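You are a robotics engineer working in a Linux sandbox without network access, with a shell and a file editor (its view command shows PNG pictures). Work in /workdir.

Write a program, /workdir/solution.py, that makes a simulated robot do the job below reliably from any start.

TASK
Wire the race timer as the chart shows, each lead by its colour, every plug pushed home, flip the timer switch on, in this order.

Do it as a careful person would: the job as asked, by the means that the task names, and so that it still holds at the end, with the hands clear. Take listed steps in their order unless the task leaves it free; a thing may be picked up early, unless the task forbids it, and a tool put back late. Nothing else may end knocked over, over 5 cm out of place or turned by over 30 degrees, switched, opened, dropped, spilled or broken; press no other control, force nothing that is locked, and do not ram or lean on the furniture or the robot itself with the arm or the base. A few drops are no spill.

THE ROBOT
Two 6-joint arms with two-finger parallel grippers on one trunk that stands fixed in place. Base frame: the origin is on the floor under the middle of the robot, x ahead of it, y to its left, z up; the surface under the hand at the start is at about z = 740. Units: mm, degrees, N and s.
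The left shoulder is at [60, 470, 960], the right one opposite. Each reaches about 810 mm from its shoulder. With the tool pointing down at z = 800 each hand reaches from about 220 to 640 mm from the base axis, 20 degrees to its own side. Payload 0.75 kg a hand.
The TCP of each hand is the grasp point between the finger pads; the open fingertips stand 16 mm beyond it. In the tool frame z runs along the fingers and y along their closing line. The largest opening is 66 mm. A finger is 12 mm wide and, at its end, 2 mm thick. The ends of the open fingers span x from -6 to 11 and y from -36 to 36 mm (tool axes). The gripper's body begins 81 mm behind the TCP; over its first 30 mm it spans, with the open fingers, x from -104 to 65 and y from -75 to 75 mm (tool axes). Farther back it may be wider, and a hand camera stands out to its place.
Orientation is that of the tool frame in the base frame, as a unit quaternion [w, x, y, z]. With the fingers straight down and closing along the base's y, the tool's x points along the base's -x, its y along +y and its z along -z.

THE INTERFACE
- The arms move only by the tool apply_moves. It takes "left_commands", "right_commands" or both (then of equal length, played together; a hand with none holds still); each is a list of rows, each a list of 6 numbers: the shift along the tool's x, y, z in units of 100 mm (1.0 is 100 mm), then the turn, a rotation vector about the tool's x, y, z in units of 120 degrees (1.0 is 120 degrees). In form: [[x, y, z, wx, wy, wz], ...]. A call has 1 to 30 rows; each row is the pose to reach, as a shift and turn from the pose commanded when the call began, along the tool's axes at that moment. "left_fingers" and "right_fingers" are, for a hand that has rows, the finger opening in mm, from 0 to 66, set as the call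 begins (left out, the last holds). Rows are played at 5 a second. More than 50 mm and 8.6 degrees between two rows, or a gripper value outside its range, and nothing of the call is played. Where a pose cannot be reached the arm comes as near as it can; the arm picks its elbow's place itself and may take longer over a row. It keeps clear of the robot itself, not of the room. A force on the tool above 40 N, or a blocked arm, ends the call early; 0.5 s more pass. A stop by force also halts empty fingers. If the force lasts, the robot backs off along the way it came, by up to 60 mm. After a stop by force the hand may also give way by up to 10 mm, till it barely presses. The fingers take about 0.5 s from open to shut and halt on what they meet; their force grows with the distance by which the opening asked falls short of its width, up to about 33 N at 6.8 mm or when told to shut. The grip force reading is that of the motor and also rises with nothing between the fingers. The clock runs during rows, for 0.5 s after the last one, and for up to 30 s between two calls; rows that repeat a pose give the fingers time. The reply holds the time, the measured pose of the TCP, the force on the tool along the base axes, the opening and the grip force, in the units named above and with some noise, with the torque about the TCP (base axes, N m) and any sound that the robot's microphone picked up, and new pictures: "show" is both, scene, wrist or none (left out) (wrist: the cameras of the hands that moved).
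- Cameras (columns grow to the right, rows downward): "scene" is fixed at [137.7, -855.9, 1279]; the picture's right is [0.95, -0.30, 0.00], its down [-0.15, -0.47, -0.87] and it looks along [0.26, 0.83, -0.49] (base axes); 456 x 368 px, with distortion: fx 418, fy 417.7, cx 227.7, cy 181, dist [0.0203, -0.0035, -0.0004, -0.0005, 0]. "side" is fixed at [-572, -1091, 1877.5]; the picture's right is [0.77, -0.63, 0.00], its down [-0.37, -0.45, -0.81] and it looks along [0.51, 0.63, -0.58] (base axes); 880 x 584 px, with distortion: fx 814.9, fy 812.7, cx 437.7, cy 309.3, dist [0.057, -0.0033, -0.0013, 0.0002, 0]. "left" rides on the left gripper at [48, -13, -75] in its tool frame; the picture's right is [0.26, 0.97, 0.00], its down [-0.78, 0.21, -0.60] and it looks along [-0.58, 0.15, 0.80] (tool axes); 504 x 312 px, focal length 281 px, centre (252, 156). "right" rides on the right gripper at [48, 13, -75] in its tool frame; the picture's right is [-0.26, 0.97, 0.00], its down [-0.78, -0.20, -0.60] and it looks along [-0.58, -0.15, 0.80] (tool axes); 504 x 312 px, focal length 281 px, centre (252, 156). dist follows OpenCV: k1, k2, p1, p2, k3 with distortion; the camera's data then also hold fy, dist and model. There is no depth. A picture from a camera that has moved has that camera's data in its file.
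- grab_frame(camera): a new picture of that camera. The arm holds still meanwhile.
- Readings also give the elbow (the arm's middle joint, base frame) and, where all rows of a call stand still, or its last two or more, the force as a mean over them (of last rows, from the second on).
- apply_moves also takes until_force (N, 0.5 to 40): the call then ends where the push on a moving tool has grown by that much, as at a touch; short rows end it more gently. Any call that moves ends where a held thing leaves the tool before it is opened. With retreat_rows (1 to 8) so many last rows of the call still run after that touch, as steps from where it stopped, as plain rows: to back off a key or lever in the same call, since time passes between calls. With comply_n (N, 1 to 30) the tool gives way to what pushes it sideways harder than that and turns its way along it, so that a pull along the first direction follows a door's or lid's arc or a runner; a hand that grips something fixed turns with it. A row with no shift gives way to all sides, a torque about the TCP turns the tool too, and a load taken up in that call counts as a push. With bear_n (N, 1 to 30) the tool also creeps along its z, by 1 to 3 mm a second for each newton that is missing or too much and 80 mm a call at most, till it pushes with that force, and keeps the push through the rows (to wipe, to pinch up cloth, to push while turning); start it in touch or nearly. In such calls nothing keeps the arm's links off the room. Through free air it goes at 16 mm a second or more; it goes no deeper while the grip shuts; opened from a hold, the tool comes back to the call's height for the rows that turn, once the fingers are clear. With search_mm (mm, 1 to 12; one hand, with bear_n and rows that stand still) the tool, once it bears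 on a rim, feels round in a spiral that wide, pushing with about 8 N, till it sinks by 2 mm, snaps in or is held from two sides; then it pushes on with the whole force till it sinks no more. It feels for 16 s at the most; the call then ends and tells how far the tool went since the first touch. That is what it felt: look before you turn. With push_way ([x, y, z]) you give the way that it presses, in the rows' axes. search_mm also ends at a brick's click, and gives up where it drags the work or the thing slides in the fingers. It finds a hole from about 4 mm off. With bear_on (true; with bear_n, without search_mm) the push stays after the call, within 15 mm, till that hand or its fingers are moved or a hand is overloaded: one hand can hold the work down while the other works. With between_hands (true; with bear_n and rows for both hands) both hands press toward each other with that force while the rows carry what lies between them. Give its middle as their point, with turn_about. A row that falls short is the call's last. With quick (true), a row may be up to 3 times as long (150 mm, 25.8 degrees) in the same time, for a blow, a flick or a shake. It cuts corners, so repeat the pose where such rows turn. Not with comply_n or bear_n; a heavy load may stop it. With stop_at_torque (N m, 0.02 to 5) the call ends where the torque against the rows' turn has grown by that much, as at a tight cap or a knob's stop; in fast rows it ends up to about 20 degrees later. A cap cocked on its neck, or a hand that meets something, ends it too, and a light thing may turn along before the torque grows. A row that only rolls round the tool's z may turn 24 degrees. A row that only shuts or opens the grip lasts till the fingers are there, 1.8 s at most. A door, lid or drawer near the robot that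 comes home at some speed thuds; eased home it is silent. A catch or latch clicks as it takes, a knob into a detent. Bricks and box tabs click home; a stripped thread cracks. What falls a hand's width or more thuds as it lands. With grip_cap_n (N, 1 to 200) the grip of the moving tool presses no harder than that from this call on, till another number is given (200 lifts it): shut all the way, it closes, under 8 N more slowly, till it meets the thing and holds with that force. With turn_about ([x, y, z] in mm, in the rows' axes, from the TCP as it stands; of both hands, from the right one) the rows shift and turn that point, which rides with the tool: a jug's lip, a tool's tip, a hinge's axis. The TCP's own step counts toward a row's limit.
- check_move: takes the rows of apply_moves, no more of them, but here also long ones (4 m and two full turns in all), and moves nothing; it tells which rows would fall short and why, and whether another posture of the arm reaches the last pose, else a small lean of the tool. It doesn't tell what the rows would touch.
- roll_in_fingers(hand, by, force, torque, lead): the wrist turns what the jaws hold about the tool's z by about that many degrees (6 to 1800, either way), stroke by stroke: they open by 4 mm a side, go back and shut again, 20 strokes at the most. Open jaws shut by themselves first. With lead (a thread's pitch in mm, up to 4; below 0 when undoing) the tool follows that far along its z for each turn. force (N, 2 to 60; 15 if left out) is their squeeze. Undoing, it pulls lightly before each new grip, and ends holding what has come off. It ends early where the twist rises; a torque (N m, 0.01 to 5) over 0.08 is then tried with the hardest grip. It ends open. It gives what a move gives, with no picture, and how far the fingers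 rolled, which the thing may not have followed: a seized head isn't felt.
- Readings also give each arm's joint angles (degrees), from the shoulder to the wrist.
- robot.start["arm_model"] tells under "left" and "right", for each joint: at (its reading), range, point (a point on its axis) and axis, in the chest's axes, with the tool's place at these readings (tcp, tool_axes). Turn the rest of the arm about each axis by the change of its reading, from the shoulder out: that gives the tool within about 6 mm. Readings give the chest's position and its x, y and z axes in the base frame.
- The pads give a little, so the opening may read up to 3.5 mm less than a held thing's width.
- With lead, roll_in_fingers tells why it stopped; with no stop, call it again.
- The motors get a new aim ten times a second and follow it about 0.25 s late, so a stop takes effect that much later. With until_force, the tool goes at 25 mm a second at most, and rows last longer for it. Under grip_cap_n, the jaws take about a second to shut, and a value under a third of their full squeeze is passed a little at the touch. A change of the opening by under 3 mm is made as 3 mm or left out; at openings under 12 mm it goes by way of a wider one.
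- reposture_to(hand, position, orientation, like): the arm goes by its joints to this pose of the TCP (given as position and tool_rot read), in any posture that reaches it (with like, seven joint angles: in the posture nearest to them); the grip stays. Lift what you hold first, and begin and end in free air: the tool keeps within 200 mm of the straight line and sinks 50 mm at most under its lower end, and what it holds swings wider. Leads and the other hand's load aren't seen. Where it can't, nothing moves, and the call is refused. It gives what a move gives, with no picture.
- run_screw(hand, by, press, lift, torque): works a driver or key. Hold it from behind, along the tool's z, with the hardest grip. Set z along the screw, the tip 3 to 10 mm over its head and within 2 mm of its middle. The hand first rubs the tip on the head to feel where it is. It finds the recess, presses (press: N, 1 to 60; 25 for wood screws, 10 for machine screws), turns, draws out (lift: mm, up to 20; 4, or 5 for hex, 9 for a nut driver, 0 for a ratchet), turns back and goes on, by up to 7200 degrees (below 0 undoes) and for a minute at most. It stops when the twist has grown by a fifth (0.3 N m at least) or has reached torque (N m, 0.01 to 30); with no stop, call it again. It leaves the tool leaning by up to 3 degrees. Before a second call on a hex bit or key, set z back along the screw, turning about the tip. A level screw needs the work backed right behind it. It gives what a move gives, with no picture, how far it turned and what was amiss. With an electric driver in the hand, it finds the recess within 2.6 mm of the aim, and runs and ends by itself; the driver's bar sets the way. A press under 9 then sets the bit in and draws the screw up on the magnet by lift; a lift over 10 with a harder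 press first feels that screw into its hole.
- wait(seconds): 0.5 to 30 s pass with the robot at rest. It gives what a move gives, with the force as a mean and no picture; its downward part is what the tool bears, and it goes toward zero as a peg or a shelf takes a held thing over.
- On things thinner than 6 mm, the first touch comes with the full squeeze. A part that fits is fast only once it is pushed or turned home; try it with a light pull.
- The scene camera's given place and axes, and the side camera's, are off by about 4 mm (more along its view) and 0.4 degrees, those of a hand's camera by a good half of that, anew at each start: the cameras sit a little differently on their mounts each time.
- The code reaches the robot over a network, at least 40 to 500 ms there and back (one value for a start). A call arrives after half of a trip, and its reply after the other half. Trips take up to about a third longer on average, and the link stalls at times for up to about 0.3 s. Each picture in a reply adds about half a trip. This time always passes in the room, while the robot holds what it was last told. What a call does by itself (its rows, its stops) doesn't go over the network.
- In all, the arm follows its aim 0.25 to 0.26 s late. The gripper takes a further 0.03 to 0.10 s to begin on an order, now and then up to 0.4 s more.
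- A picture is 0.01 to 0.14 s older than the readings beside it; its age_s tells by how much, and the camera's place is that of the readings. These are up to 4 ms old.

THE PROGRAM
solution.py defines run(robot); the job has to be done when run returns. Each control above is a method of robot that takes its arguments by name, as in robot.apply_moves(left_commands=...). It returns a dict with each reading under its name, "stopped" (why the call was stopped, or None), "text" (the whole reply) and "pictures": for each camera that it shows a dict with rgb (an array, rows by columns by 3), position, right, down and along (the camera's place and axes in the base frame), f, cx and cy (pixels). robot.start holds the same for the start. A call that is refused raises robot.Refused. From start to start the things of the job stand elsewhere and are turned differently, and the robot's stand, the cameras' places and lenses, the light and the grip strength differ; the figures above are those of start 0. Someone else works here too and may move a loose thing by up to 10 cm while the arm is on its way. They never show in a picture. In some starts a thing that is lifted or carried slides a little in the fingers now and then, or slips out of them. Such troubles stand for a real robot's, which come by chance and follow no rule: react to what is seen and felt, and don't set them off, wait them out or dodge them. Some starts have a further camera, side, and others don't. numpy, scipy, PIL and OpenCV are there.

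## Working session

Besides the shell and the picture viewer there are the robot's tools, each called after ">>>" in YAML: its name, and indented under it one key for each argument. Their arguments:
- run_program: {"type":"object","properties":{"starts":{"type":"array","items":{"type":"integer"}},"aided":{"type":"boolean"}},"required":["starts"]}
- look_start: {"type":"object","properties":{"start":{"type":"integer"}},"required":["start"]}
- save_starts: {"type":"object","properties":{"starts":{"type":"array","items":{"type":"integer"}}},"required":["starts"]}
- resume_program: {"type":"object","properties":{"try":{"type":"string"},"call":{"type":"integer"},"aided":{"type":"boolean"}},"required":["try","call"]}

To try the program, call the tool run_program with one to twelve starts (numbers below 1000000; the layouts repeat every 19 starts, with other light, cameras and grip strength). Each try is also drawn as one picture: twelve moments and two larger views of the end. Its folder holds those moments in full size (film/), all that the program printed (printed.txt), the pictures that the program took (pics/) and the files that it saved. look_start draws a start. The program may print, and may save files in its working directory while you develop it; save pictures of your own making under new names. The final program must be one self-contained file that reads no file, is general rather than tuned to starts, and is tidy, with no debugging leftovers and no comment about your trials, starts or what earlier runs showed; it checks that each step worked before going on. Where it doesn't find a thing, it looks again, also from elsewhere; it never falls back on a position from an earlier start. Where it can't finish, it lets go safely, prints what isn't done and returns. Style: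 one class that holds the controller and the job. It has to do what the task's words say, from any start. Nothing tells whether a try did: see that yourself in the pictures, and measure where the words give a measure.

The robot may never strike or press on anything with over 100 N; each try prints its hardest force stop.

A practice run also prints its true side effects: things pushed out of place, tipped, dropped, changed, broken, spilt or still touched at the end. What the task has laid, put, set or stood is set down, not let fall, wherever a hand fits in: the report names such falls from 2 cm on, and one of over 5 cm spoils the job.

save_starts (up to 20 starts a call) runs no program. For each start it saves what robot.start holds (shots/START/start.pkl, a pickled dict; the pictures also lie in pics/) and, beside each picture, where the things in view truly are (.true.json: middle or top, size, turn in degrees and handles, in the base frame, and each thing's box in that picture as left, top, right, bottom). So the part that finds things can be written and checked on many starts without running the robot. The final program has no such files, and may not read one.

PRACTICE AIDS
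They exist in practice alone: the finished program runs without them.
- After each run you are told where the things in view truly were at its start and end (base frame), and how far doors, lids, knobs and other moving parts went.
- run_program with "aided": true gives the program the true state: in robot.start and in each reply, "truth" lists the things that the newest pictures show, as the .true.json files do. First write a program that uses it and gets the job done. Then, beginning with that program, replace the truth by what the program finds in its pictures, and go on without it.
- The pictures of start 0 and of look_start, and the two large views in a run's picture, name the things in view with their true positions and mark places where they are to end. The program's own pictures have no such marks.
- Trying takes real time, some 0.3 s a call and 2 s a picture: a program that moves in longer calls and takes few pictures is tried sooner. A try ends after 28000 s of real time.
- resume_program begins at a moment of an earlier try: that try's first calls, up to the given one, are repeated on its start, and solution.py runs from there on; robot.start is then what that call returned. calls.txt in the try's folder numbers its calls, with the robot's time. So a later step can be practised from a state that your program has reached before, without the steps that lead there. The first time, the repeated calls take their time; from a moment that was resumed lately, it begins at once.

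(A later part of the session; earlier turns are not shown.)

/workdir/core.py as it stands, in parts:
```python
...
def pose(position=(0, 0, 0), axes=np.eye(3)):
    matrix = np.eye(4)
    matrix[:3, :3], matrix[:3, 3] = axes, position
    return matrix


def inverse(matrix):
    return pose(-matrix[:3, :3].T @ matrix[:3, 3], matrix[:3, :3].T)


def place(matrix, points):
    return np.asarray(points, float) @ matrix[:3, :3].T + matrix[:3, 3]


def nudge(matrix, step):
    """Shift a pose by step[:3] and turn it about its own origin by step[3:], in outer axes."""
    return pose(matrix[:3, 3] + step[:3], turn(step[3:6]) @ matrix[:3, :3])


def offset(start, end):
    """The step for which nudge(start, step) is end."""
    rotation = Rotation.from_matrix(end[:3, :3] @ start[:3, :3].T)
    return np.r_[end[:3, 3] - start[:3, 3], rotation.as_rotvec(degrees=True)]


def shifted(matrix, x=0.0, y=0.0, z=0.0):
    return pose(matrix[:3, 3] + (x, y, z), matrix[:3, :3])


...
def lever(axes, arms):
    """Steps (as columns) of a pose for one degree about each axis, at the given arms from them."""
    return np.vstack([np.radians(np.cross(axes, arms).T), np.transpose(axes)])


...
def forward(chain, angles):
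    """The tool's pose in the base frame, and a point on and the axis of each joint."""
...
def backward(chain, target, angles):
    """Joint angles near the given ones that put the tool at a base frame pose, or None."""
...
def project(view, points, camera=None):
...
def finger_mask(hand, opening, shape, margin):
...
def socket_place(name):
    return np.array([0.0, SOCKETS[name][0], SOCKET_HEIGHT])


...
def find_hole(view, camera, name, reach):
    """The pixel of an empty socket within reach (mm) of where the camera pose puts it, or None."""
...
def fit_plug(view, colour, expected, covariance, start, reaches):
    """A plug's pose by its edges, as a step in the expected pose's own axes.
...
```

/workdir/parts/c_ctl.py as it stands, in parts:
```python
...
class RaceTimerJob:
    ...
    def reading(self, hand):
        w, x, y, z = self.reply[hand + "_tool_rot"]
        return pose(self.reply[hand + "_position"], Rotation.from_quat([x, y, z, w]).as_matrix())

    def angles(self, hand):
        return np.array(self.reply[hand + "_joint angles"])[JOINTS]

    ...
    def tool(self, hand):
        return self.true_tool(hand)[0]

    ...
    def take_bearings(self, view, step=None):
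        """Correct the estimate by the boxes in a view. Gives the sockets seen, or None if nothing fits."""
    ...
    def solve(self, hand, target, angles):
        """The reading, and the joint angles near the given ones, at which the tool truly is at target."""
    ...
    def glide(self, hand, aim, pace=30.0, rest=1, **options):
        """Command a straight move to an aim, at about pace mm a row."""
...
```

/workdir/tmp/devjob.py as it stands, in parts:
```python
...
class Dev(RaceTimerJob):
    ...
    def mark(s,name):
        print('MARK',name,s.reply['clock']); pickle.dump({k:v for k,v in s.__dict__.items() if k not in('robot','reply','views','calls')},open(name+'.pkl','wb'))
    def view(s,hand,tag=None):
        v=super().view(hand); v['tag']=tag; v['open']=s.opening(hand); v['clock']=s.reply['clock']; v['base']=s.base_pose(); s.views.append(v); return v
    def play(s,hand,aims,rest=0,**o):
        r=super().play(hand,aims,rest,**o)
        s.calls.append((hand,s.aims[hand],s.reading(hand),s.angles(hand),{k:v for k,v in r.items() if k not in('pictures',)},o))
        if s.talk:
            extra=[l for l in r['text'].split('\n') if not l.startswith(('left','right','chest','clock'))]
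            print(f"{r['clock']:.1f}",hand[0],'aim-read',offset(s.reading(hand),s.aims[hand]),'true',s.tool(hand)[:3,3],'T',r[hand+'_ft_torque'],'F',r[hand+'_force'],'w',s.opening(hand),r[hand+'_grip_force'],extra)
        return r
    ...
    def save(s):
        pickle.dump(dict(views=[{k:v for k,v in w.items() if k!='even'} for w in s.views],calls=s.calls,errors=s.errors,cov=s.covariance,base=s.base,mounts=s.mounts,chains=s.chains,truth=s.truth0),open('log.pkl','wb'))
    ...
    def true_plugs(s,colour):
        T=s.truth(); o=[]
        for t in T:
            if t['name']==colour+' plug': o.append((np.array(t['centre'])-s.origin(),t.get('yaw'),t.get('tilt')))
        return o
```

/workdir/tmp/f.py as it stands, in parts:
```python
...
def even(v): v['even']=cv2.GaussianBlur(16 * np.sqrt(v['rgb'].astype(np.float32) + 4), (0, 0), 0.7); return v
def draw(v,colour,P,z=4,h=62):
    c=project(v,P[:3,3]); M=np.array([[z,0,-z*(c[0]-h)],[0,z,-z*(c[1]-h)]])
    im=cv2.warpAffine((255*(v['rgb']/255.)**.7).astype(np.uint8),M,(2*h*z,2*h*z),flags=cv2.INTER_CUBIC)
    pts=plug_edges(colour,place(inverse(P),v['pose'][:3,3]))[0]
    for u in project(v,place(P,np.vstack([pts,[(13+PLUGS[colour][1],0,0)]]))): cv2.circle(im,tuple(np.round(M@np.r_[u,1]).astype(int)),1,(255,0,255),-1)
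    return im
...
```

```bash
cd /workdir; export OMP_NUM_THREADS=1 OPENBLAS_NUM_THREADS=1; cat > tmp/h.py <<'E'
from f import *
D=pickle.load(open('runs/010_start0/log.pkl','rb')); S=pickle.load(open('runs/005_start0/m1.pkl','rb')); grip=inverse(S['hold']); out=[]
for v in D['views']:
    even(v); v['hidden']=v['hidden']&False
    st,g,f,sh=fit_plug(v,'blue',v['tool']@grip,np.diag([5,1.5,3,.5,3,.5])**2,np.zeros(6),(9,7,5,3,2,2)); G=grip@nudge(np.eye(4),st)
    px=find_hole(v,v['pose'],'timer lane 2',9)
    ray=v['pose'][:3,:3]@np.r_[(px-v['centre'])/v['f'],1]; e=v['pose'][:3,3]; p=e-ray*e[0]/ray[0]
    print(p-socket_place('timer lane 2'), st, 'tip px',project(v,place(v['tool']@G,(27,0,0))), place(v['tool']@G,(27,0,0))-p)
    out.append(draw(v,'blue',v['tool']@G,z=5,h=66))
Image.fromarray(np.hstack(out[:2])).save('tmp/z.png')
E
PYTHONPATH=tmp python tmp/h.py
```

```text
Traceback (most recent call last):
  File "/workdir/tmp/h.py", line 1, in <module>
    from f import *
  File "/workdir/tmp/f.py", line 2, in <module>
    from core import *; import pickle
    ^^^^^^^^^^^^^^^^^^
  File "/workdir/core.py", line 7, in <module>
    import cv2
ModuleNotFoundError: No module named 'cv2'
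```

View /workdir/tmp/z.png

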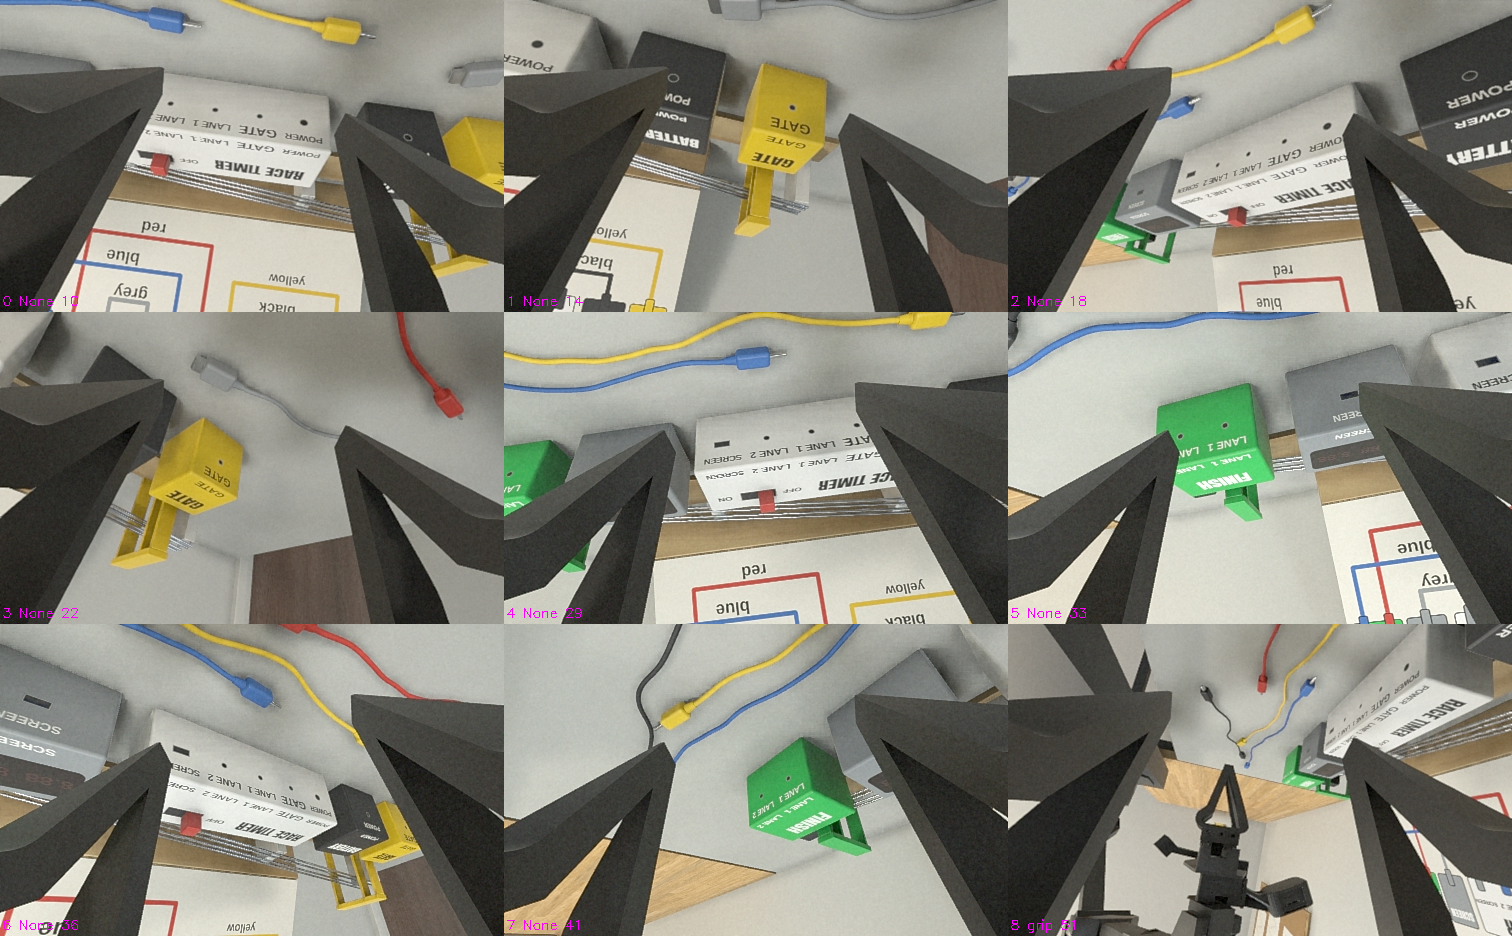

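```bash
cd /workdir; export OMP_NUM_THREADS=1 OPENBLAS_NUM_THREADS=1; python tmp/h.py
```

```text
[ 0.   -0.4  -0.04] [-2.11  1.26 -0.25 -0.11 -1.1   0.01] tip px [267.75 155.93] [-20.61   1.31   1.03]
[ 0.   -0.33 -0.02] [-1.98  1.25 -0.35 -0.09 -1.23  0.02] tip px [267.77 156.  ] [-20.64   1.9    0.92]
[ 0.   -0.27 -0.3 ] [-1.85  1.22 -0.45 -0.12 -1.21  0.07] tip px [267.79 155.98] [-19.77   0.56   0.28]
[ 0.   -0.29  0.16] [-1.89  1.24 -0.42 -0.1  -1.18 -0.  ] tip px [267.74 155.96] [-19.56   0.23   2.13]
[ 0.   -0.31 -0.07] [-1.71  1.2  -0.55 -0.14 -1.23  0.05] tip px [267.77 155.98] [-19.23   2.23  -0.68]
[ 0.   -0.48 -0.2 ] [-1.76  1.22 -0.54 -0.11 -1.4   0.02] tip px [267.77 156.1 ] [-19.01   2.23   0.22]
[ 0.   -0.26  0.04] [-1.69  1.2  -0.59 -0.08 -1.43  0.04] tip px [267.78 156.12] [-19.89   1.44  -0.22]
[ 0.   -0.28  0.01] [-1.82  1.24 -0.49 -0.08 -1.33 -0.06] tip px [267.71 156.07] [-20.27   2.24   0.03]
[ 0.   -0.26 -0.1 ] [-1.52  1.19 -0.72 -0.1  -1.41 -0.03] tip px [267.72 156.07] [-20.07   1.7    0.16]
[ 0.   -0.2  -0.11] [-1.55  1.19 -0.69 -0.06 -1.4  -0.04] tip px [267.71 156.09] [-19.96   2.07   0.73]
[ 0.   -0.35  0.07] [-1.53  1.2  -0.69 -0.07 -1.39 -0.01] tip px [267.76 156.07] [-20.19   1.46   1.36]
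[ 0.   -0.53  0.08] [-1.49  1.2  -0.72 -0.07 -1.45 -0.07] tip px [267.7  156.13] [-20.19   3.86   2.78]
[ 0.   -0.37 -0.01] [-1.42  1.19 -0.78 -0.06 -1.41 -0.04] tip px [267.73 156.08] [-20.07   2.03   1.11]
[ 0.   -0.34 -0.1 ] [-1.47  1.19 -0.75 -0.08 -1.48 -0.06] tip px [267.7  156.13] [-20.64   1.99   0.32]
[ 0.   -0.39 -0.09] [-1.44  1.19 -0.79 -0.07 -1.55 -0.06] tip px [267.7  156.17] [-20.53   1.23   2.12]
[ 0.   -0.31  0.01] [-1.43  1.19 -0.77 -0.04 -1.45 -0.05] tip px [267.73 156.12] [-19.67   1.66   0.32]
```

View /workdir/tmp/z.png

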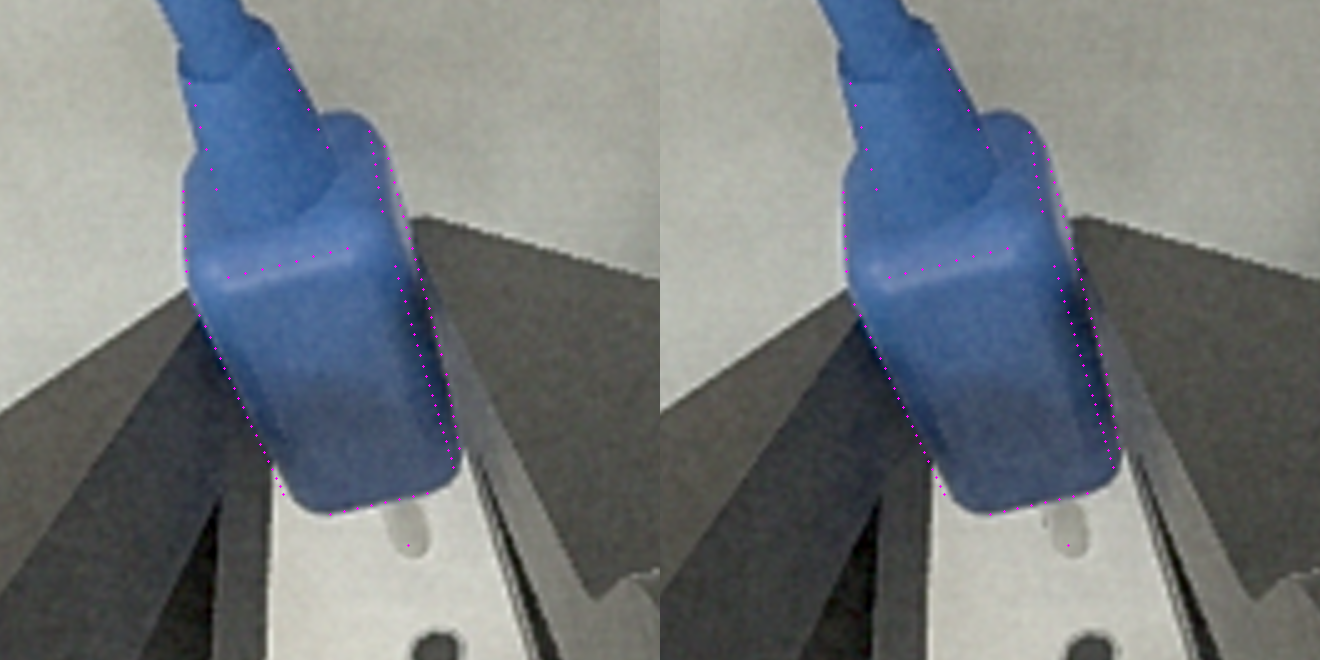

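```bash
cd /workdir; cat > solution.py <<'E'
import sys; sys.path.insert(0,'/workdir/tmp')
from devjob import *
K=np.array([1.25,4.6,4.0,1.1,1.8,.5])
def run(robot):
    j=Dev(robot,'/workdir/runs/005_start0/m1.pkl'); h='right'; name='timer lane 2'
    try:
        j.aims[h]=shifted(j.aims[h],z=9.5); grip=inverse(j.hold)
        H=socket_place(name)
        def look(tag):
            v=j.view(h,tag); v['hidden']=finger_mask(h,12,(312,504),1); 
            st,g,f,sh=fit_plug(dict(v,hidden=v['hidden']&False),'blue',v['tool']@grip,np.diag([5,1.5,3,.5,3,.5])**2,np.zeros(6),(9,7,5,3,2,2))
            return v,grip@nudge(np.eye(4),st)
        def runup(tip,ray,lag):
            T=pose(tip-(27,0,0))@inverse(grip); rd,q=j.solve(h,T,j.angles(h)); A=nudge(rd,lag)
            j.play(h,[shifted(A,*(-ray*25*s)) for s in [.5,1,1,1,.8,.6,.45,.3,.2,.1,.04,0,0]])
            return offset(j.reading(h),A),A
        lag=np.zeros(6); ray=np.array([.84,0,-.54])
        for i in range(2):
            lag,A=runup(H+(-16,0,0),ray,lag); v,grip=look('ref'); print(j.take_bearings(v),v['fit'],'tip',place(j.tool(h)@grip,(27,0,0))-H,lag)
        eye=place(grip@pose((27,0,0))@np.eye(4),(0,0,0)); ray=(j.tool(h)@grip)[:3,:3].T@(place(j.tool(h)@grip,(27,0,0))-v['pose'][:3,3]); ray/=np.linalg.norm(ray); print('ray',ray*100)
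        lag,A=runup(H-8*ray,ray,lag); lag0=lag
        for s in (8,3,-1,-5):
            lag,A=runup(H-s*ray,ray,lag0); v,g=look(f's{s}'); print(s,'tip',place(j.tool(h)@g,(27,0,0))-H,'lag',lag-lag0,j.reply[h+'_force'],j.true_plugs('blue')[0])
        j.grip=grip; j.mark('m2')
        qa=backward(j.chains[h],A,j.angles(h)); t,pts,axs=forward(j.chains[h],qa); tip=place(t@grip,(27,0,0)); J=lever(axs,tip-pts)
        for d,F in ((2,3),(5,6),(9,10),(13,15),(14,20),(14,28)):
            dq=(J[:3].T@(F,0,0))*180/np.pi/1000/K; B=shifted(A,x=d); qb=backward(j.chains[h],B,qa)
            j.glide(h,B@inverse(forward(j.chains[h],qb)[0])@forward(j.chains[h],qb+dq)[0],pace=6); v,g=look(f'F{F}')
            print(d,F,'tip',place(j.tool(h)@g,(27,0,0))-H,offset(np.eye(4),j.tool(h)@g)[3:],j.reply[h+'_force'],j.true_plugs('blue')[0],[l for l in j.reply['text'].split('\n') if not l.startswith(('left','right','chest','clock'))])
    finally: j.save()
E
```

```text
(no output)
```

>>> resume_program:
  try: "005_start0"
  call: 40
  aided: true

```text
start 0: the program ran to its end; ended at 111 s after 35 calls; force stops 0; side effects: race blue lead a is still touched; picture: runs/011_start0/film.png
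truly, at the start (base frame, mm): red lead middle [330.0, 180.0, 743.0]; red plug middle [296.0, 392.0, 746.0], turned 9.0 degrees; red plug middle [363.0, -31.0, 746.0], turned -171.0 degrees; black lead middle [333.0, -224.0, 743.0]; black plug middle [285.0, -96.0, 746.0], turned 20.0 degrees; black plug middle [381.0, -352.0, 746.0], turned -160.0 degrees; grey lead middle [387.0, 379.0, 743.0]; grey plug middle [346.0, 509.0, 746.0], turned 18.0 degrees; grey plug middle [428.0, 249.0, 746.0], turned -162.0 degrees; blue lead middle [413.0, -219.0, 743.0]; blue plug middle [422.0, -5.0, 746.0], turned -2.0 degrees; blue plug middle [405.0, -433.0, 746.0], turned 179.0 degrees; yellow lead middle [398.0, -71.0, 743.0]; yellow plug middle [409.0, 128.0, 746.0], turned -2.0 degrees; yellow plug middle [366.0, -265.0, 746.0], turned 164.0 degrees; timer switch middle [528.0, -12.0, 816.0], slid to 0.0 (shut 0.0, open 15.0)
truly, at the end (base frame, mm): red lead middle [330.0, 180.0, 743.0]; red plug middle [296.0, 392.0, 746.0], turned 9.0 degrees; red plug middle [363.0, -31.0, 746.0], turned -171.0 degrees; black lead middle [333.0, -224.0, 743.0]; black plug middle [285.0, -96.0, 746.0], turned 20.0 degrees; black plug middle [381.0, -352.0, 746.0], turned -160.0 degrees; grey lead middle [387.0, 379.0, 743.0]; grey plug middle [346.0, 509.0, 746.0], turned 18.0 degrees; grey plug middle [428.0, 249.0, 746.0], turned -162.0 degrees; blue lead middle [387.0, -161.0, 748.0]; blue plug middle [460.0, -4.0, 774.0], turned -92.0 degrees; blue plug middle [402.0, -372.0, 746.0], turned -177.0 degrees; yellow lead middle [398.0, -71.0, 743.0]; yellow plug middle [409.0, 128.0, 746.0], turned -2.0 degrees; yellow plug middle [366.0, -265.0, 746.0], turned 165.0 degrees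; timer switch middle [528.0, -12.0, 816.0], slid to 0.0 (shut 0.0, open 15.0)
truly, parts that move: timer switch slides from 0 (shut) to 15 (open) mm: 0 at the start, 0 to 0 on the way, 0 at the end
['timer lane 2'] (array([-0. ,  0.4, -0.1, -0. , -0.1, -0. ]), np.int64(51), 68, ['timer lane 2']) tip [-19.3   2.1   4. ] [ 1.  -0.5 -3.6  0.  -0.1 -0.1]
['timer lane 2'] (array([ 0.1,  0.1, -0.2, -0. , -0. , -0. ]), np.int64(53), 65, ['timer lane 2']) tip [-15.6   0.6  -0. ] [ 0.9 -0.9 -4.   0.  -0.3 -0.2]
ray [ 81.5  -9.9 -57.1]
8 tip [-7.   0.4  4.4] lag [ 0.6  0.4  0.  -0.1 -0.1  0. ] [-5.3, -7.0, 0.0] (array([-34., -39.,  48.]), -90.0, 88)
3 tip [-2.4  0.4  2. ] lag [ 0.4  0.  -0.6 -0.2  0.  -0.1] [-4.0, -6.1, 1.3] (array([-30., -39.,  45.]), -90.0, 88)
-1 tip [ 0.7  0.2 -1.6] lag [ 0.6 -0.2  0.7 -0.2 -0.1 -0.1] [-5.5, -7.3, 0.9] (array([-27., -39.,  42.]), -90.0, 88)
-5 tip [ 3.7  0.1 -3.5] lag [ 1.  -0.5  0.  -0.2 -0.1  0. ] [-6.1, -9.1, 3.2] (array([-24., -39.,  40.]), -90.0, 88)
MARK m2 97.3
2 3 tip [ 3.8 -0.1 -3.6] [ 0.   1.  -0.1] [-12.0, -11.3, 1.8] (array([-24., -39.,  41.]), -90.0, 88) []
5 6 tip [ 4.3  0.1 -3.8] [ 0.   0.9 -0.5] [-19.0, -13.7, 5.6] (array([-24., -39.,  41.]), -91.0, 88) []
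9 10 tip [ 4.9  0.3 -4.7] [-0.1 -1.4 -1.4] [-25.1, -17.7, 7.1] (array([-24., -38.,  39.]), -93.0, 92) []
13 15 tip [ 8.4 -0.7 -7. ] [-0.6 -2.4 -1.2] [-26.6, -12.2, 2.5] (array([-20., -39.,  35.]), -92.0, 103) []
14 20 tip [ 9.  -0.7 -8.4] [-0.6 -2.1 -1.4] [2.4, 5.0, 4.3] (array([-20., -39.,  34.]), -92.0, 105) ['stops so far: 1', 'stopped in row 5 (right hand): the arm was blocked; the commanded pose is now the measured one']
14 28 tip [ 8.7 -1.  -8. ] [-0.3 -1.9 -1.3] [-14.7, -2.3, -1.0] (array([-20., -39.,  34.]), -92.0, 105) ['stops so far: 1']
```

```bash
cd /workdir; cat > tmp/zoom.py <<'E'
import sys,pickle,numpy as np,cv2
from PIL import Image
D=pickle.load(open(sys.argv[1]+'/log.pkl','rb')); V=D['views']
idx=[int(a) for a in sys.argv[2:]] or range(len(V)); ims=[]
for a in idx:
    v=V[a]; c=(252 if v['hand']=='right' else 252); im=(255*(v['rgb'][50:230,c-60:c+60]/255.)**.8).astype(np.uint8)
    im=cv2.resize(im,None,fx=2.5,fy=2.5,interpolation=cv2.INTER_CUBIC); cv2.putText(im,f"{a} {v['tag']}",(2,14),0,.5,(255,0,255)); ims.append(im)
n=6
while len(ims)%n and len(ims)>n: ims.append(ims[0]*0)
Image.fromarray(np.vstack([np.hstack(ims[i:i+n]) for i in range(0,len(ims),n)])).save('/workdir/tmp/z.png')
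E
python tmp/zoom.py runs/011_start0; cat runs/011_start0/printed.txt
```

```text
['timer lane 2'] (array([-0. ,  0.4, -0.1, -0. , -0.1, -0. ]), np.int64(51), 68, ['timer lane 2']) tip [-19.3   2.1   4. ] [ 1.  -0.5 -3.6  0.  -0.1 -0.1]
['timer lane 2'] (array([ 0.1,  0.1, -0.2, -0. , -0. , -0. ]), np.int64(53), 65, ['timer lane 2']) tip [-15.6   0.6  -0. ] [ 0.9 -0.9 -4.   0.  -0.3 -0.2]
ray [ 81.5  -9.9 -57.1]
8 tip [-7.   0.4  4.4] lag [ 0.6  0.4  0.  -0.1 -0.1  0. ] [-5.3, -7.0, 0.0] (array([-34., -39.,  48.]), -90.0, 88)
3 tip [-2.4  0.4  2. ] lag [ 0.4  0.  -0.6 -0.2  0.  -0.1] [-4.0, -6.1, 1.3] (array([-30., -39.,  45.]), -90.0, 88)
-1 tip [ 0.7  0.2 -1.6] lag [ 0.6 -0.2  0.7 -0.2 -0.1 -0.1] [-5.5, -7.3, 0.9] (array([-27., -39.,  42.]), -90.0, 88)
-5 tip [ 3.7  0.1 -3.5] lag [ 1.  -0.5  0.  -0.2 -0.1  0. ] [-6.1, -9.1, 3.2] (array([-24., -39.,  40.]), -90.0, 88)
MARK m2 97.3
2 3 tip [ 3.8 -0.1 -3.6] [ 0.   1.  -0.1] [-12.0, -11.3, 1.8] (array([-24., -39.,  41.]), -90.0, 88) []
5 6 tip [ 4.3  0.1 -3.8] [ 0.   0.9 -0.5] [-19.0, -13.7, 5.6] (array([-24., -39.,  41.]), -91.0, 88) []
9 10 tip [ 4.9  0.3 -4.7] [-0.1 -1.4 -1.4] [-25.1, -17.7, 7.1] (array([-24., -38.,  39.]), -93.0, 92) []
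13 15 tip [ 8.4 -0.7 -7. ] [-0.6 -2.4 -1.2] [-26.6, -12.2, 2.5] (array([-20., -39.,  35.]), -92.0, 103) []
14 20 tip [ 9.  -0.7 -8.4] [-0.6 -2.1 -1.4] [2.4, 5.0, 4.3] (array([-20., -39.,  34.]), -92.0, 105) ['stops so far: 1', 'stopped in row 5 (right hand): the arm was blocked; the commanded pose is now the measured one']
14 28 tip [ 8.7 -1.  -8. ] [-0.3 -1.9 -1.3] [-14.7, -2.3, -1.0] (array([-20., -39.,  34.]), -92.0, 105) ['stops so far: 1']
```

View /workdir/tmp/z.png

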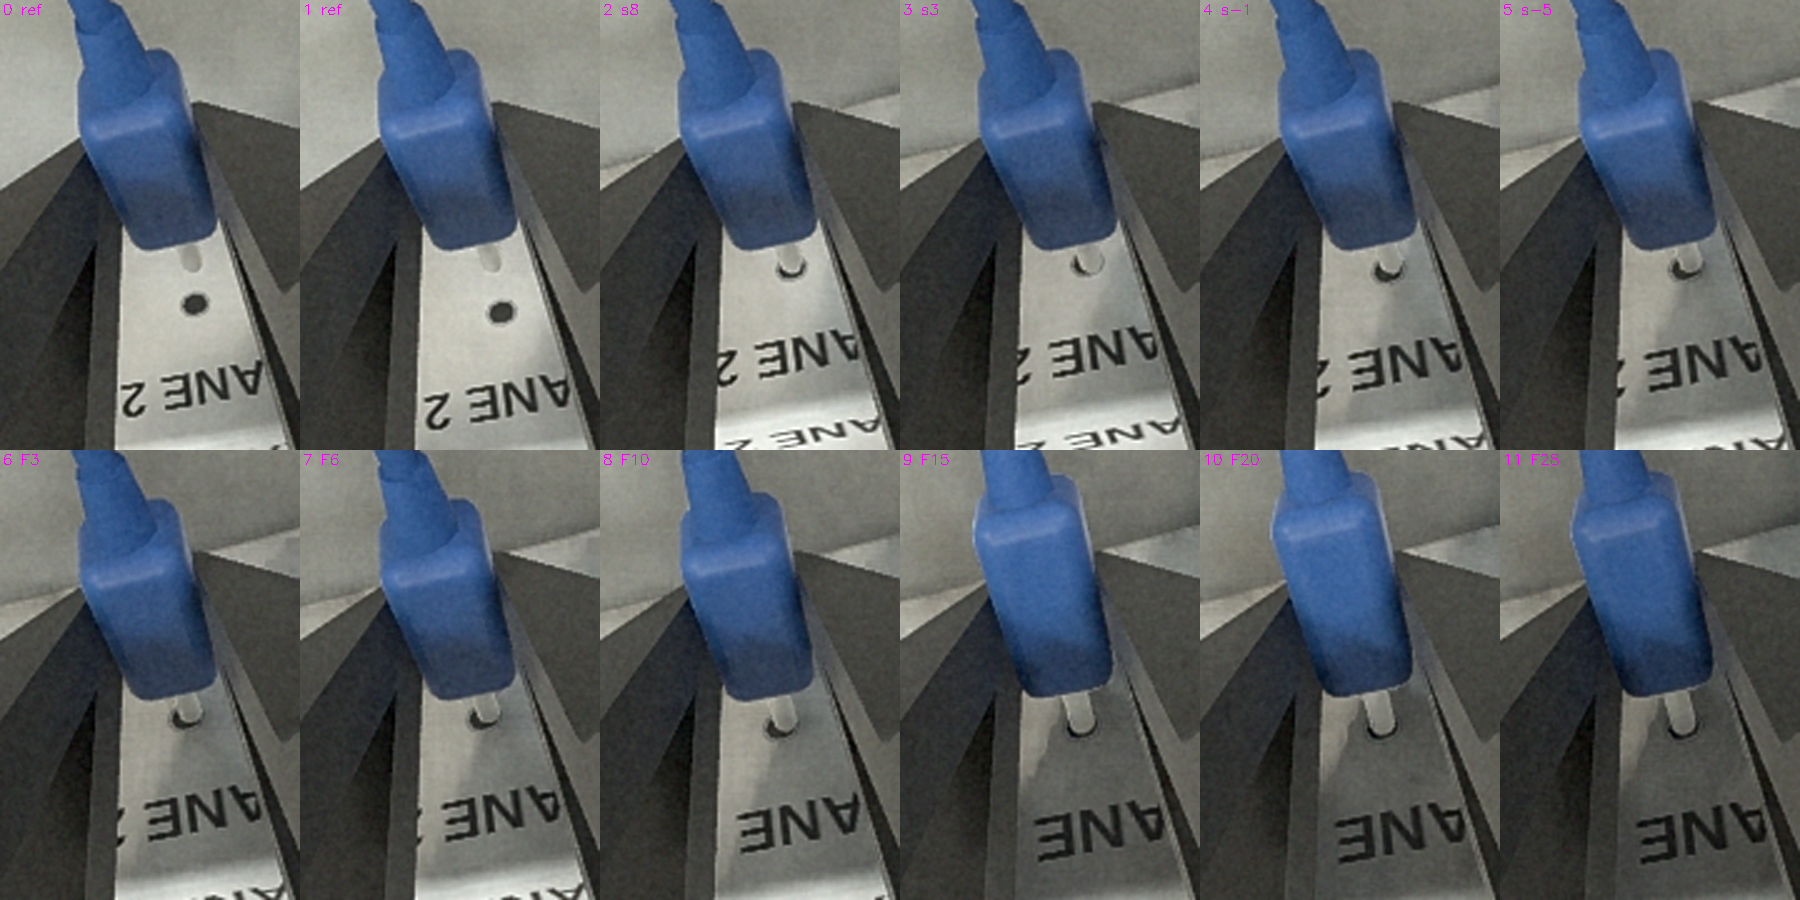

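```bash
cd /workdir; cat > solution.py <<'E'
import sys; sys.path.insert(0,'/workdir/tmp')
from devjob import *
K=np.array([1.25,4.6,4.0,1.1,1.8,.5])
def run(robot):
    j=Dev(robot,'/workdir/runs/005_start0/m1.pkl'); h='right'; name='timer lane 2'
    try:
        j.aims[h]=shifted(j.aims[h],z=9.5); grip=inverse(j.hold)
        H=socket_place(name); ch=j.chains[h]
        def look(tag):
            v=j.view(h,tag); v['hidden']=finger_mask(h,12,(312,504),1); 
            st,g,f,sh=fit_plug(dict(v,hidden=v['hidden']&False),'blue',v['tool']@grip,np.diag([5,1.5,3,.5,3,.5])**2,np.zeros(6),(9,7,5,3,2,2))
            return v,grip@nudge(np.eye(4),st)
        def runup(tip,ray,lag):
            T=pose(tip-(27,0,0))@inverse(grip); rd,q=j.solve(h,T,j.angles(h)); A=nudge(rd,lag)
            j.play(h,[shifted(A,*(-ray*25*s)) for s in [1,1,1,.8,.6,.45,.3,.2,.1,.04,0,0]])
            return offset(j.reading(h),A),A
        def loaded(B,F):
            qb=backward(ch,B,j.angles(h)); t,pts,axs=forward(ch,qb); J=lever(axs,place(t@grip,(27,0,0))-pts)
            return B@inverse(t)@forward(ch,qb+(J[:3].T@F)*180/np.pi/1000/K)[0]
        tip=lambda: place(j.tool(h)@grip,(27,0,0))-H
        lag=np.zeros(6); ray=np.array([.84,0,-.54])
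        for i in range(2):
            lag,A=runup(H+(-16,0,0),ray,lag); v,grip=look('ref'); j.take_bearings(v)
        ray=place(j.tool(h)@grip,(27,0,0))-v['pose'][:3,3]; ray/=np.linalg.norm(ray)
        lags=[runup(H-3*ray,ray,lag)[0] for i in range(2)]; lag0=np.mean(lags,0); F0=np.array(j.reply[h+'_force'])
        for y,z in ((0,0),(0,0),(0,1),(-1,0),(1,0),(0,-1),(0,2),(-2,0),(-1,1),(0,0)):
            lag,A=runup(H+5*ray+(0,y-.4,z+.35),ray,lag0); t0=tip(); look(f'{y},{z}'); B=nudge(j.reading(h),lag0); s=f'{y,z} at {t0-5*ray}'
            for F in (4,8,12):
                j.glide(h,loaded(shifted(B,x=max(0,tip()[0]-t0[0])),(F,0,0)),pace=8); s+=f' | {tip()-t0} F{np.round(j.reply[h+"_force"]-F0)}'
            v,g=look('pushed'); print(s,j.true_plugs('blue')[0]); d=tip()[0]-t0[0]
            j.glide(h,shifted(B,x=d),pace=10,rest=0); j.glide(h,shifted(B,x=-15,z=5),pace=5); v,grip=look('out')
    finally: j.save()
E
```

```text
(no output)
```

>>> resume_program:
  try: "005_start0"
  call: 40
  aided: true

```text
start 0: the program ran to its end; ended at 204 s after 106 calls; force stops 0; side effects: race blue lead a is still touched; picture: runs/012_start0/film.png
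truly, at the start (base frame, mm): red lead middle [330.0, 180.0, 743.0]; red plug middle [296.0, 392.0, 746.0], turned 9.0 degrees; red plug middle [363.0, -31.0, 746.0], turned -171.0 degrees; black lead middle [333.0, -224.0, 743.0]; black plug middle [285.0, -96.0, 746.0], turned 20.0 degrees; black plug middle [381.0, -352.0, 746.0], turned -160.0 degrees; grey lead middle [387.0, 379.0, 743.0]; grey plug middle [346.0, 509.0, 746.0], turned 18.0 degrees; grey plug middle [428.0, 249.0, 746.0], turned -162.0 degrees; blue lead middle [413.0, -219.0, 743.0]; blue plug middle [422.0, -5.0, 746.0], turned -2.0 degrees; blue plug middle [405.0, -433.0, 746.0], turned 179.0 degrees; yellow lead middle [398.0, -71.0, 743.0]; yellow plug middle [409.0, 128.0, 746.0], turned -2.0 degrees; yellow plug middle [366.0, -265.0, 746.0], turned 164.0 degrees; timer switch middle [528.0, -12.0, 816.0], slid to 0.0 (shut 0.0, open 15.0)
truly, at the end (base frame, mm): red lead middle [330.0, 180.0, 743.0]; red plug middle [296.0, 392.0, 746.0], turned 9.0 degrees; red plug middle [363.0, -31.0, 746.0], turned -171.0 degrees; black lead middle [333.0, -224.0, 743.0]; black plug middle [285.0, -96.0, 746.0], turned 20.0 degrees; black plug middle [381.0, -352.0, 746.0], turned -160.0 degrees; grey lead middle [387.0, 379.0, 743.0]; grey plug middle [346.0, 509.0, 746.0], turned 18.0 degrees; grey plug middle [428.0, 249.0, 746.0], turned -162.0 degrees; blue lead middle [376.0, -162.0, 752.0]; blue plug middle [442.0, -6.0, 770.0], turned -90.0 degrees; blue plug middle [402.0, -372.0, 746.0], turned -177.0 degrees; yellow lead middle [398.0, -71.0, 743.0]; yellow plug middle [409.0, 128.0, 746.0], turned -2.0 degrees; yellow plug middle [366.0, -265.0, 746.0], turned 165.0 degrees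; timer switch middle [528.0, -12.0, 816.0], slid to 0.0 (shut 0.0, open 15.0)
truly, parts that move: timer switch slides from 0 (shut) to 15 (open) mm: 0 at the start, 0 to 0 on the way, 0 at the end
(0, 0) at [-0.4 -0.3 -0.4] | [ 1.4 -0.3  0.3] F[0. 5. 0.] | [ 5.7 -0.1  0.5] F[-5.  3. -1.] | [ 7.6 -0.1  0.4] F[-7.  5.  1.] (array([-16., -40.,  40.]), -90.0, 90)
(0, 0) at [ 0.   0.4 -0.4] | [ 2.4 -0.8 -0.6] F[-3. -1.  1.] | [ 6.8 -1.  -0.4] F[-5.  2. -2.] | [ 8.9 -0.9 -0.4] F[-15.  -5.   2.] (array([-15., -40.,  40.]), -90.0, 89)
(0, 1) at [-0.5  0.5  0.3] | [ 2.2 -0.9 -1.1] F[-2.  0. -1.] | [ 6.5 -1.  -0.9] F[-2.  5. -3.] | [ 8.6 -1.3 -0.7] F[-10.   1.  -0.] (array([-16., -40.,  40.]), -90.0, 89)
(-1, 0) at [-0.9  0.6  0.6] | [ 2.4 -0.9 -1.3] F[-3. -0. -1.] | [ 6.8 -1.2 -1.3] F[-5.  1. -1.] | [ 9.2 -1.3 -0.8] F[-14.  -4.   0.] (array([-15., -40.,  41.]), -90.0, 89)
(1, 0) at [-1.5  2.7 -1. ] | [ 0.1  0.2 -0.3] F[-8. -3.  3.] | [ 0.1  0.4 -0.4] F[-9. -3.  2.] | [ 0.2  0.3 -0.3] F[-9.  5.  4.] (array([-25., -36.,  40.]), -90.0, 88)
(0, -1) at [ 0.3 -0.3 -0.7] | [ 1.9 -0.4  0.4] F[-4. -1.  1.] | [ 6.  -0.4  0.3] F[-4.  4.  0.] | [ 7.4 -0.3  0.4] F[-12.  -2.  -0.] (array([-16., -40.,  41.]), -90.0, 88)
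(0, 2) at [-1.7  1.7  1.4] | [ 0.3  0.3 -0.1] F[-7. -2.  2.] | [ 0.4  0.7 -0.3] F[-6.  4.  3.] | [ 0.3  0.6 -0.2] F[-15.  -4.   2.] (array([-25., -37.,  43.]), -90.0, 88)
(-2, 0) at [ 0.4 -0.4 -0.6] | [ 2.4 -0.   0. ] F[-6. -3.  3.] | [ 6.  -0.3  0.4] F[-7. -1.  0.] | [ 7.6 -0.2  0.2] F[-15.  -5.   2.] (array([-15., -40.,  41.]), -90.0, 88)
(-1, 1) at [-0.9  0.3  0.2] | [ 1.8 -0.7 -0.9] F[-2.  1. -1.] | [ 4.4 -0.9 -0.9] F[-7.  0. -1.] | [ 8.1 -0.9 -0.6] F[-11.  -1.  -1.] (array([-16., -40.,  40.]), -90.0, 89)
(0, 0) at [-1.2  1.  -0.2] | [ 2.3 -1.5 -0.2] F[-2.  0.  0.] | [ 6.8 -1.8 -0.2] F[-6. -1. -2.] | [ 9.  -1.7 -0.3] F[-13.  -3.   3.] (array([-15., -40.,  40.]), -90.0, 89)
```

```bash
cd /workdir; python tmp/zoom.py runs/012_start0 2 3 5 6 8 9 11 12 14 15 17 18; head -3 runs/012_start0/printed.txt
```

```text
(0, 0) at [-0.4 -0.3 -0.4] | [ 1.4 -0.3  0.3] F[0. 5. 0.] | [ 5.7 -0.1  0.5] F[-5.  3. -1.] | [ 7.6 -0.1  0.4] F[-7.  5.  1.] (array([-16., -40.,  40.]), -90.0, 90)
(0, 0) at [ 0.   0.4 -0.4] | [ 2.4 -0.8 -0.6] F[-3. -1.  1.] | [ 6.8 -1.  -0.4] F[-5.  2. -2.] | [ 8.9 -0.9 -0.4] F[-15.  -5.   2.] (array([-15., -40.,  40.]), -90.0, 89)
(0, 1) at [-0.5  0.5  0.3] | [ 2.2 -0.9 -1.1] F[-2.  0. -1.] | [ 6.5 -1.  -0.9] F[-2.  5. -3.] | [ 8.6 -1.3 -0.7] F[-10.   1.  -0.] (array([-16., -40.,  40.]), -90.0, 89)
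```

View /workdir/tmp/z.png

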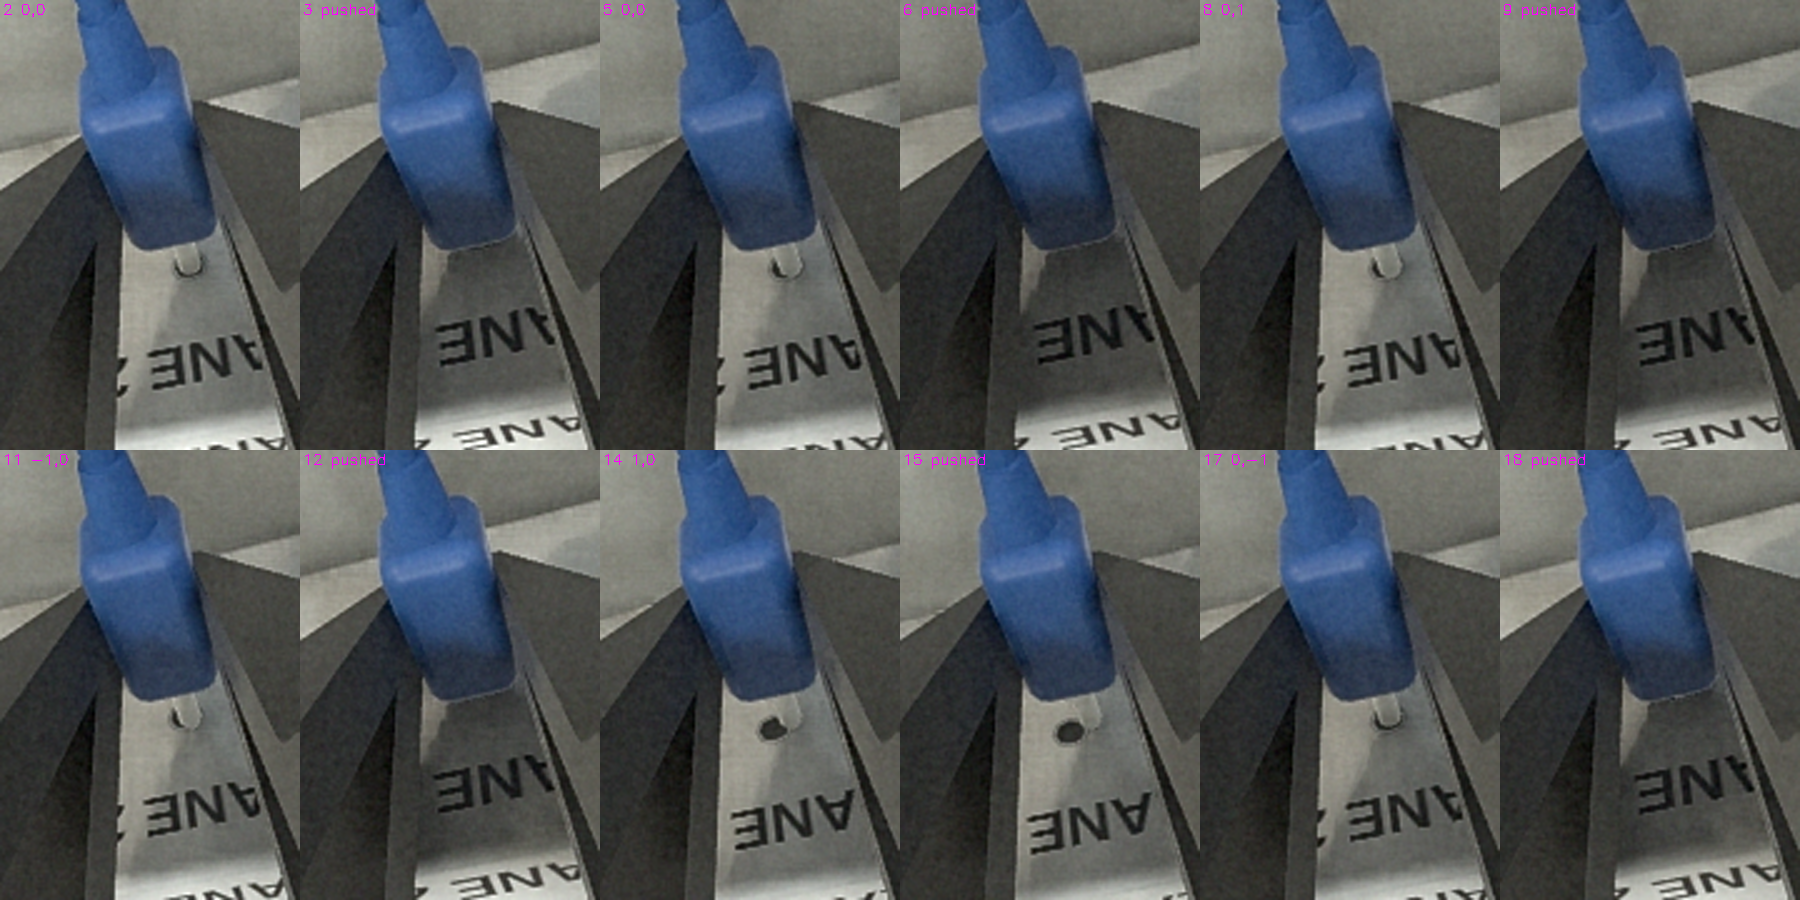

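```bash
cd /workdir; python - <<'E'
s=open('solution.py').read()
i=s.index("        for y,z in (")
s=s[:i]+'''        lag,A=runup(H+4.5*ray+(0,-.9,.35),ray,lag0); t0=tip(); B=nudge(j.reading(h),lag0); 
        for F in (4,8,10,12,14,16,18,20):
            j.glide(h,loaded(shifted(B,x=max(0,tip()[0]-t0[0])),(F,0,0)),pace=8); v,g=look(f'F{F}')
            print(F,tip()-t0,np.round(j.reply[h+"_force"]-F0),offset(j.reading(h),j.aims[h])[:3],offset(grip,g)[[0,2,4]],j.true_plugs('blue')[0],[l for l in j.reply['text'].split('\\n') if not l.startswith(('left','right','chest','clock'))])
            if j.reply['stopped'] or tip()[0]-t0[0]>11.5: break
        if j.reply['stopped']: j.aims[h]=j.reading(h)
        else: j.glide(h,nudge(j.reading(h),0*lag0),pace=12)
        look('relaxed'); print(tip()-t0,j.true_plugs('blue')[0])
        j.play(h,[j.aims[h]],rest=2,fingers=26); look('open'); print(tip()-t0,j.true_plugs('blue')[0])
        j.glide(h,shifted(j.aims[h],x=-15,z=35),pace=10); j.view(h,'up'); print(j.true_plugs('blue')[0])
    finally: j.save()
'''
open('solution.py','w').write(s)
E
```

```text
(no output)
```

>>> resume_program:
  try: "005_start0"
  call: 40
  aided: true

```text
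start 0: the program ran to its end; ended at 106 s after 34 calls; force stops 0; side effects: none; picture: runs/013_start0/film.png
truly, at the start (base frame, mm): red lead middle [330.0, 180.0, 743.0]; red plug middle [296.0, 392.0, 746.0], turned 9.0 degrees; red plug middle [363.0, -31.0, 746.0], turned -171.0 degrees; black lead middle [333.0, -224.0, 743.0]; black plug middle [285.0, -96.0, 746.0], turned 20.0 degrees; black plug middle [381.0, -352.0, 746.0], turned -160.0 degrees; grey lead middle [387.0, 379.0, 743.0]; grey plug middle [346.0, 509.0, 746.0], turned 18.0 degrees; grey plug middle [428.0, 249.0, 746.0], turned -162.0 degrees; blue lead middle [413.0, -219.0, 743.0]; blue plug middle [422.0, -5.0, 746.0], turned -2.0 degrees; blue plug middle [405.0, -433.0, 746.0], turned 179.0 degrees; yellow lead middle [398.0, -71.0, 743.0]; yellow plug middle [409.0, 128.0, 746.0], turned -2.0 degrees; yellow plug middle [366.0, -265.0, 746.0], turned 164.0 degrees; timer switch middle [528.0, -12.0, 816.0], slid to 0.0 (shut 0.0, open 15.0)
truly, at the end (base frame, mm): red lead middle [330.0, 180.0, 743.0]; red plug middle [296.0, 392.0, 746.0], turned 9.0 degrees; red plug middle [363.0, -31.0, 746.0], turned -171.0 degrees; black lead middle [333.0, -224.0, 743.0]; black plug middle [285.0, -96.0, 746.0], turned 20.0 degrees; black plug middle [381.0, -352.0, 746.0], turned -160.0 degrees; grey lead middle [387.0, 379.0, 743.0]; grey plug middle [346.0, 509.0, 746.0], turned 18.0 degrees; grey plug middle [428.0, 249.0, 746.0], turned -162.0 degrees; blue lead middle [389.0, -162.0, 756.0]; blue plug middle [469.0, -5.0, 780.0], turned -90.0 degrees; blue plug middle [402.0, -372.0, 746.0], turned -178.0 degrees; yellow lead middle [398.0,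 -71.0, 743.0]; yellow plug middle [409.0, 128.0, 746.0], turned -2.0 degrees; yellow plug middle [366.0, -265.0, 746.0], turned 165.0 degrees; timer switch middle [528.0, -12.0, 816.0], slid to 0.0 (shut 0.0, open 15.0)
truly, parts that move: timer switch slides from 0 (shut) to 15 (open) mm: 0 at the start, 0 to 0 on the way, 0 at the end
4 [1.4 0.2 0.7] [-1.  4. -2.] [ 14.9 -10.4  -1.7] [-0.6  0.8  0.5] (array([-22., -40.,  41.]), -90.0, 88) []
8 [5.4 0.2 0.7] [-3.  6. -2.] [ 26.7 -20.6   1. ] [-0.6  0.9  1.1] (array([-18., -40.,  41.]), -90.0, 88) []
10 [7.  0.2 0.5] [-12.  -2.  -0.] [ 36.  -26.4   2.4] [-0.4  0.8  1.1] (array([-16., -40.,  41.]), -90.0, 88) []
12 [7.9 0.4 0.6] [-16.  -4.   2.] [ 43.6 -32.4   3.7] [-0.3  0.8  0.5] (array([-15., -40.,  41.]), -91.0, 88) []
14 [10.7 -0.   0.9] [-13.   1.  -3.] [ 48.8 -37.7   4.7] [-0.5  0.5 -1.3] (array([-11., -40.,  41.]), -90.0, 88) ['heard: snap']
16 [12.4  0.1  0.8] [-20.  -2.   2.] [ 56.6 -44.1   6.3] [-0.3  0.1 -1.3] (array([-11., -40.,  41.]), -90.0, 88) []
[12.2  0.5  0.4] (array([-11., -40.,  41.]), -90.0, 88)
[12.7  1.   2.3] (array([-11., -40.,  40.]), -90.0, 89)
(array([-11., -40.,  40.]), -90.0, 89)
```

```bash
cd /workdir; python tmp/zoom.py runs/013_start0
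```

```text
(no output)
```

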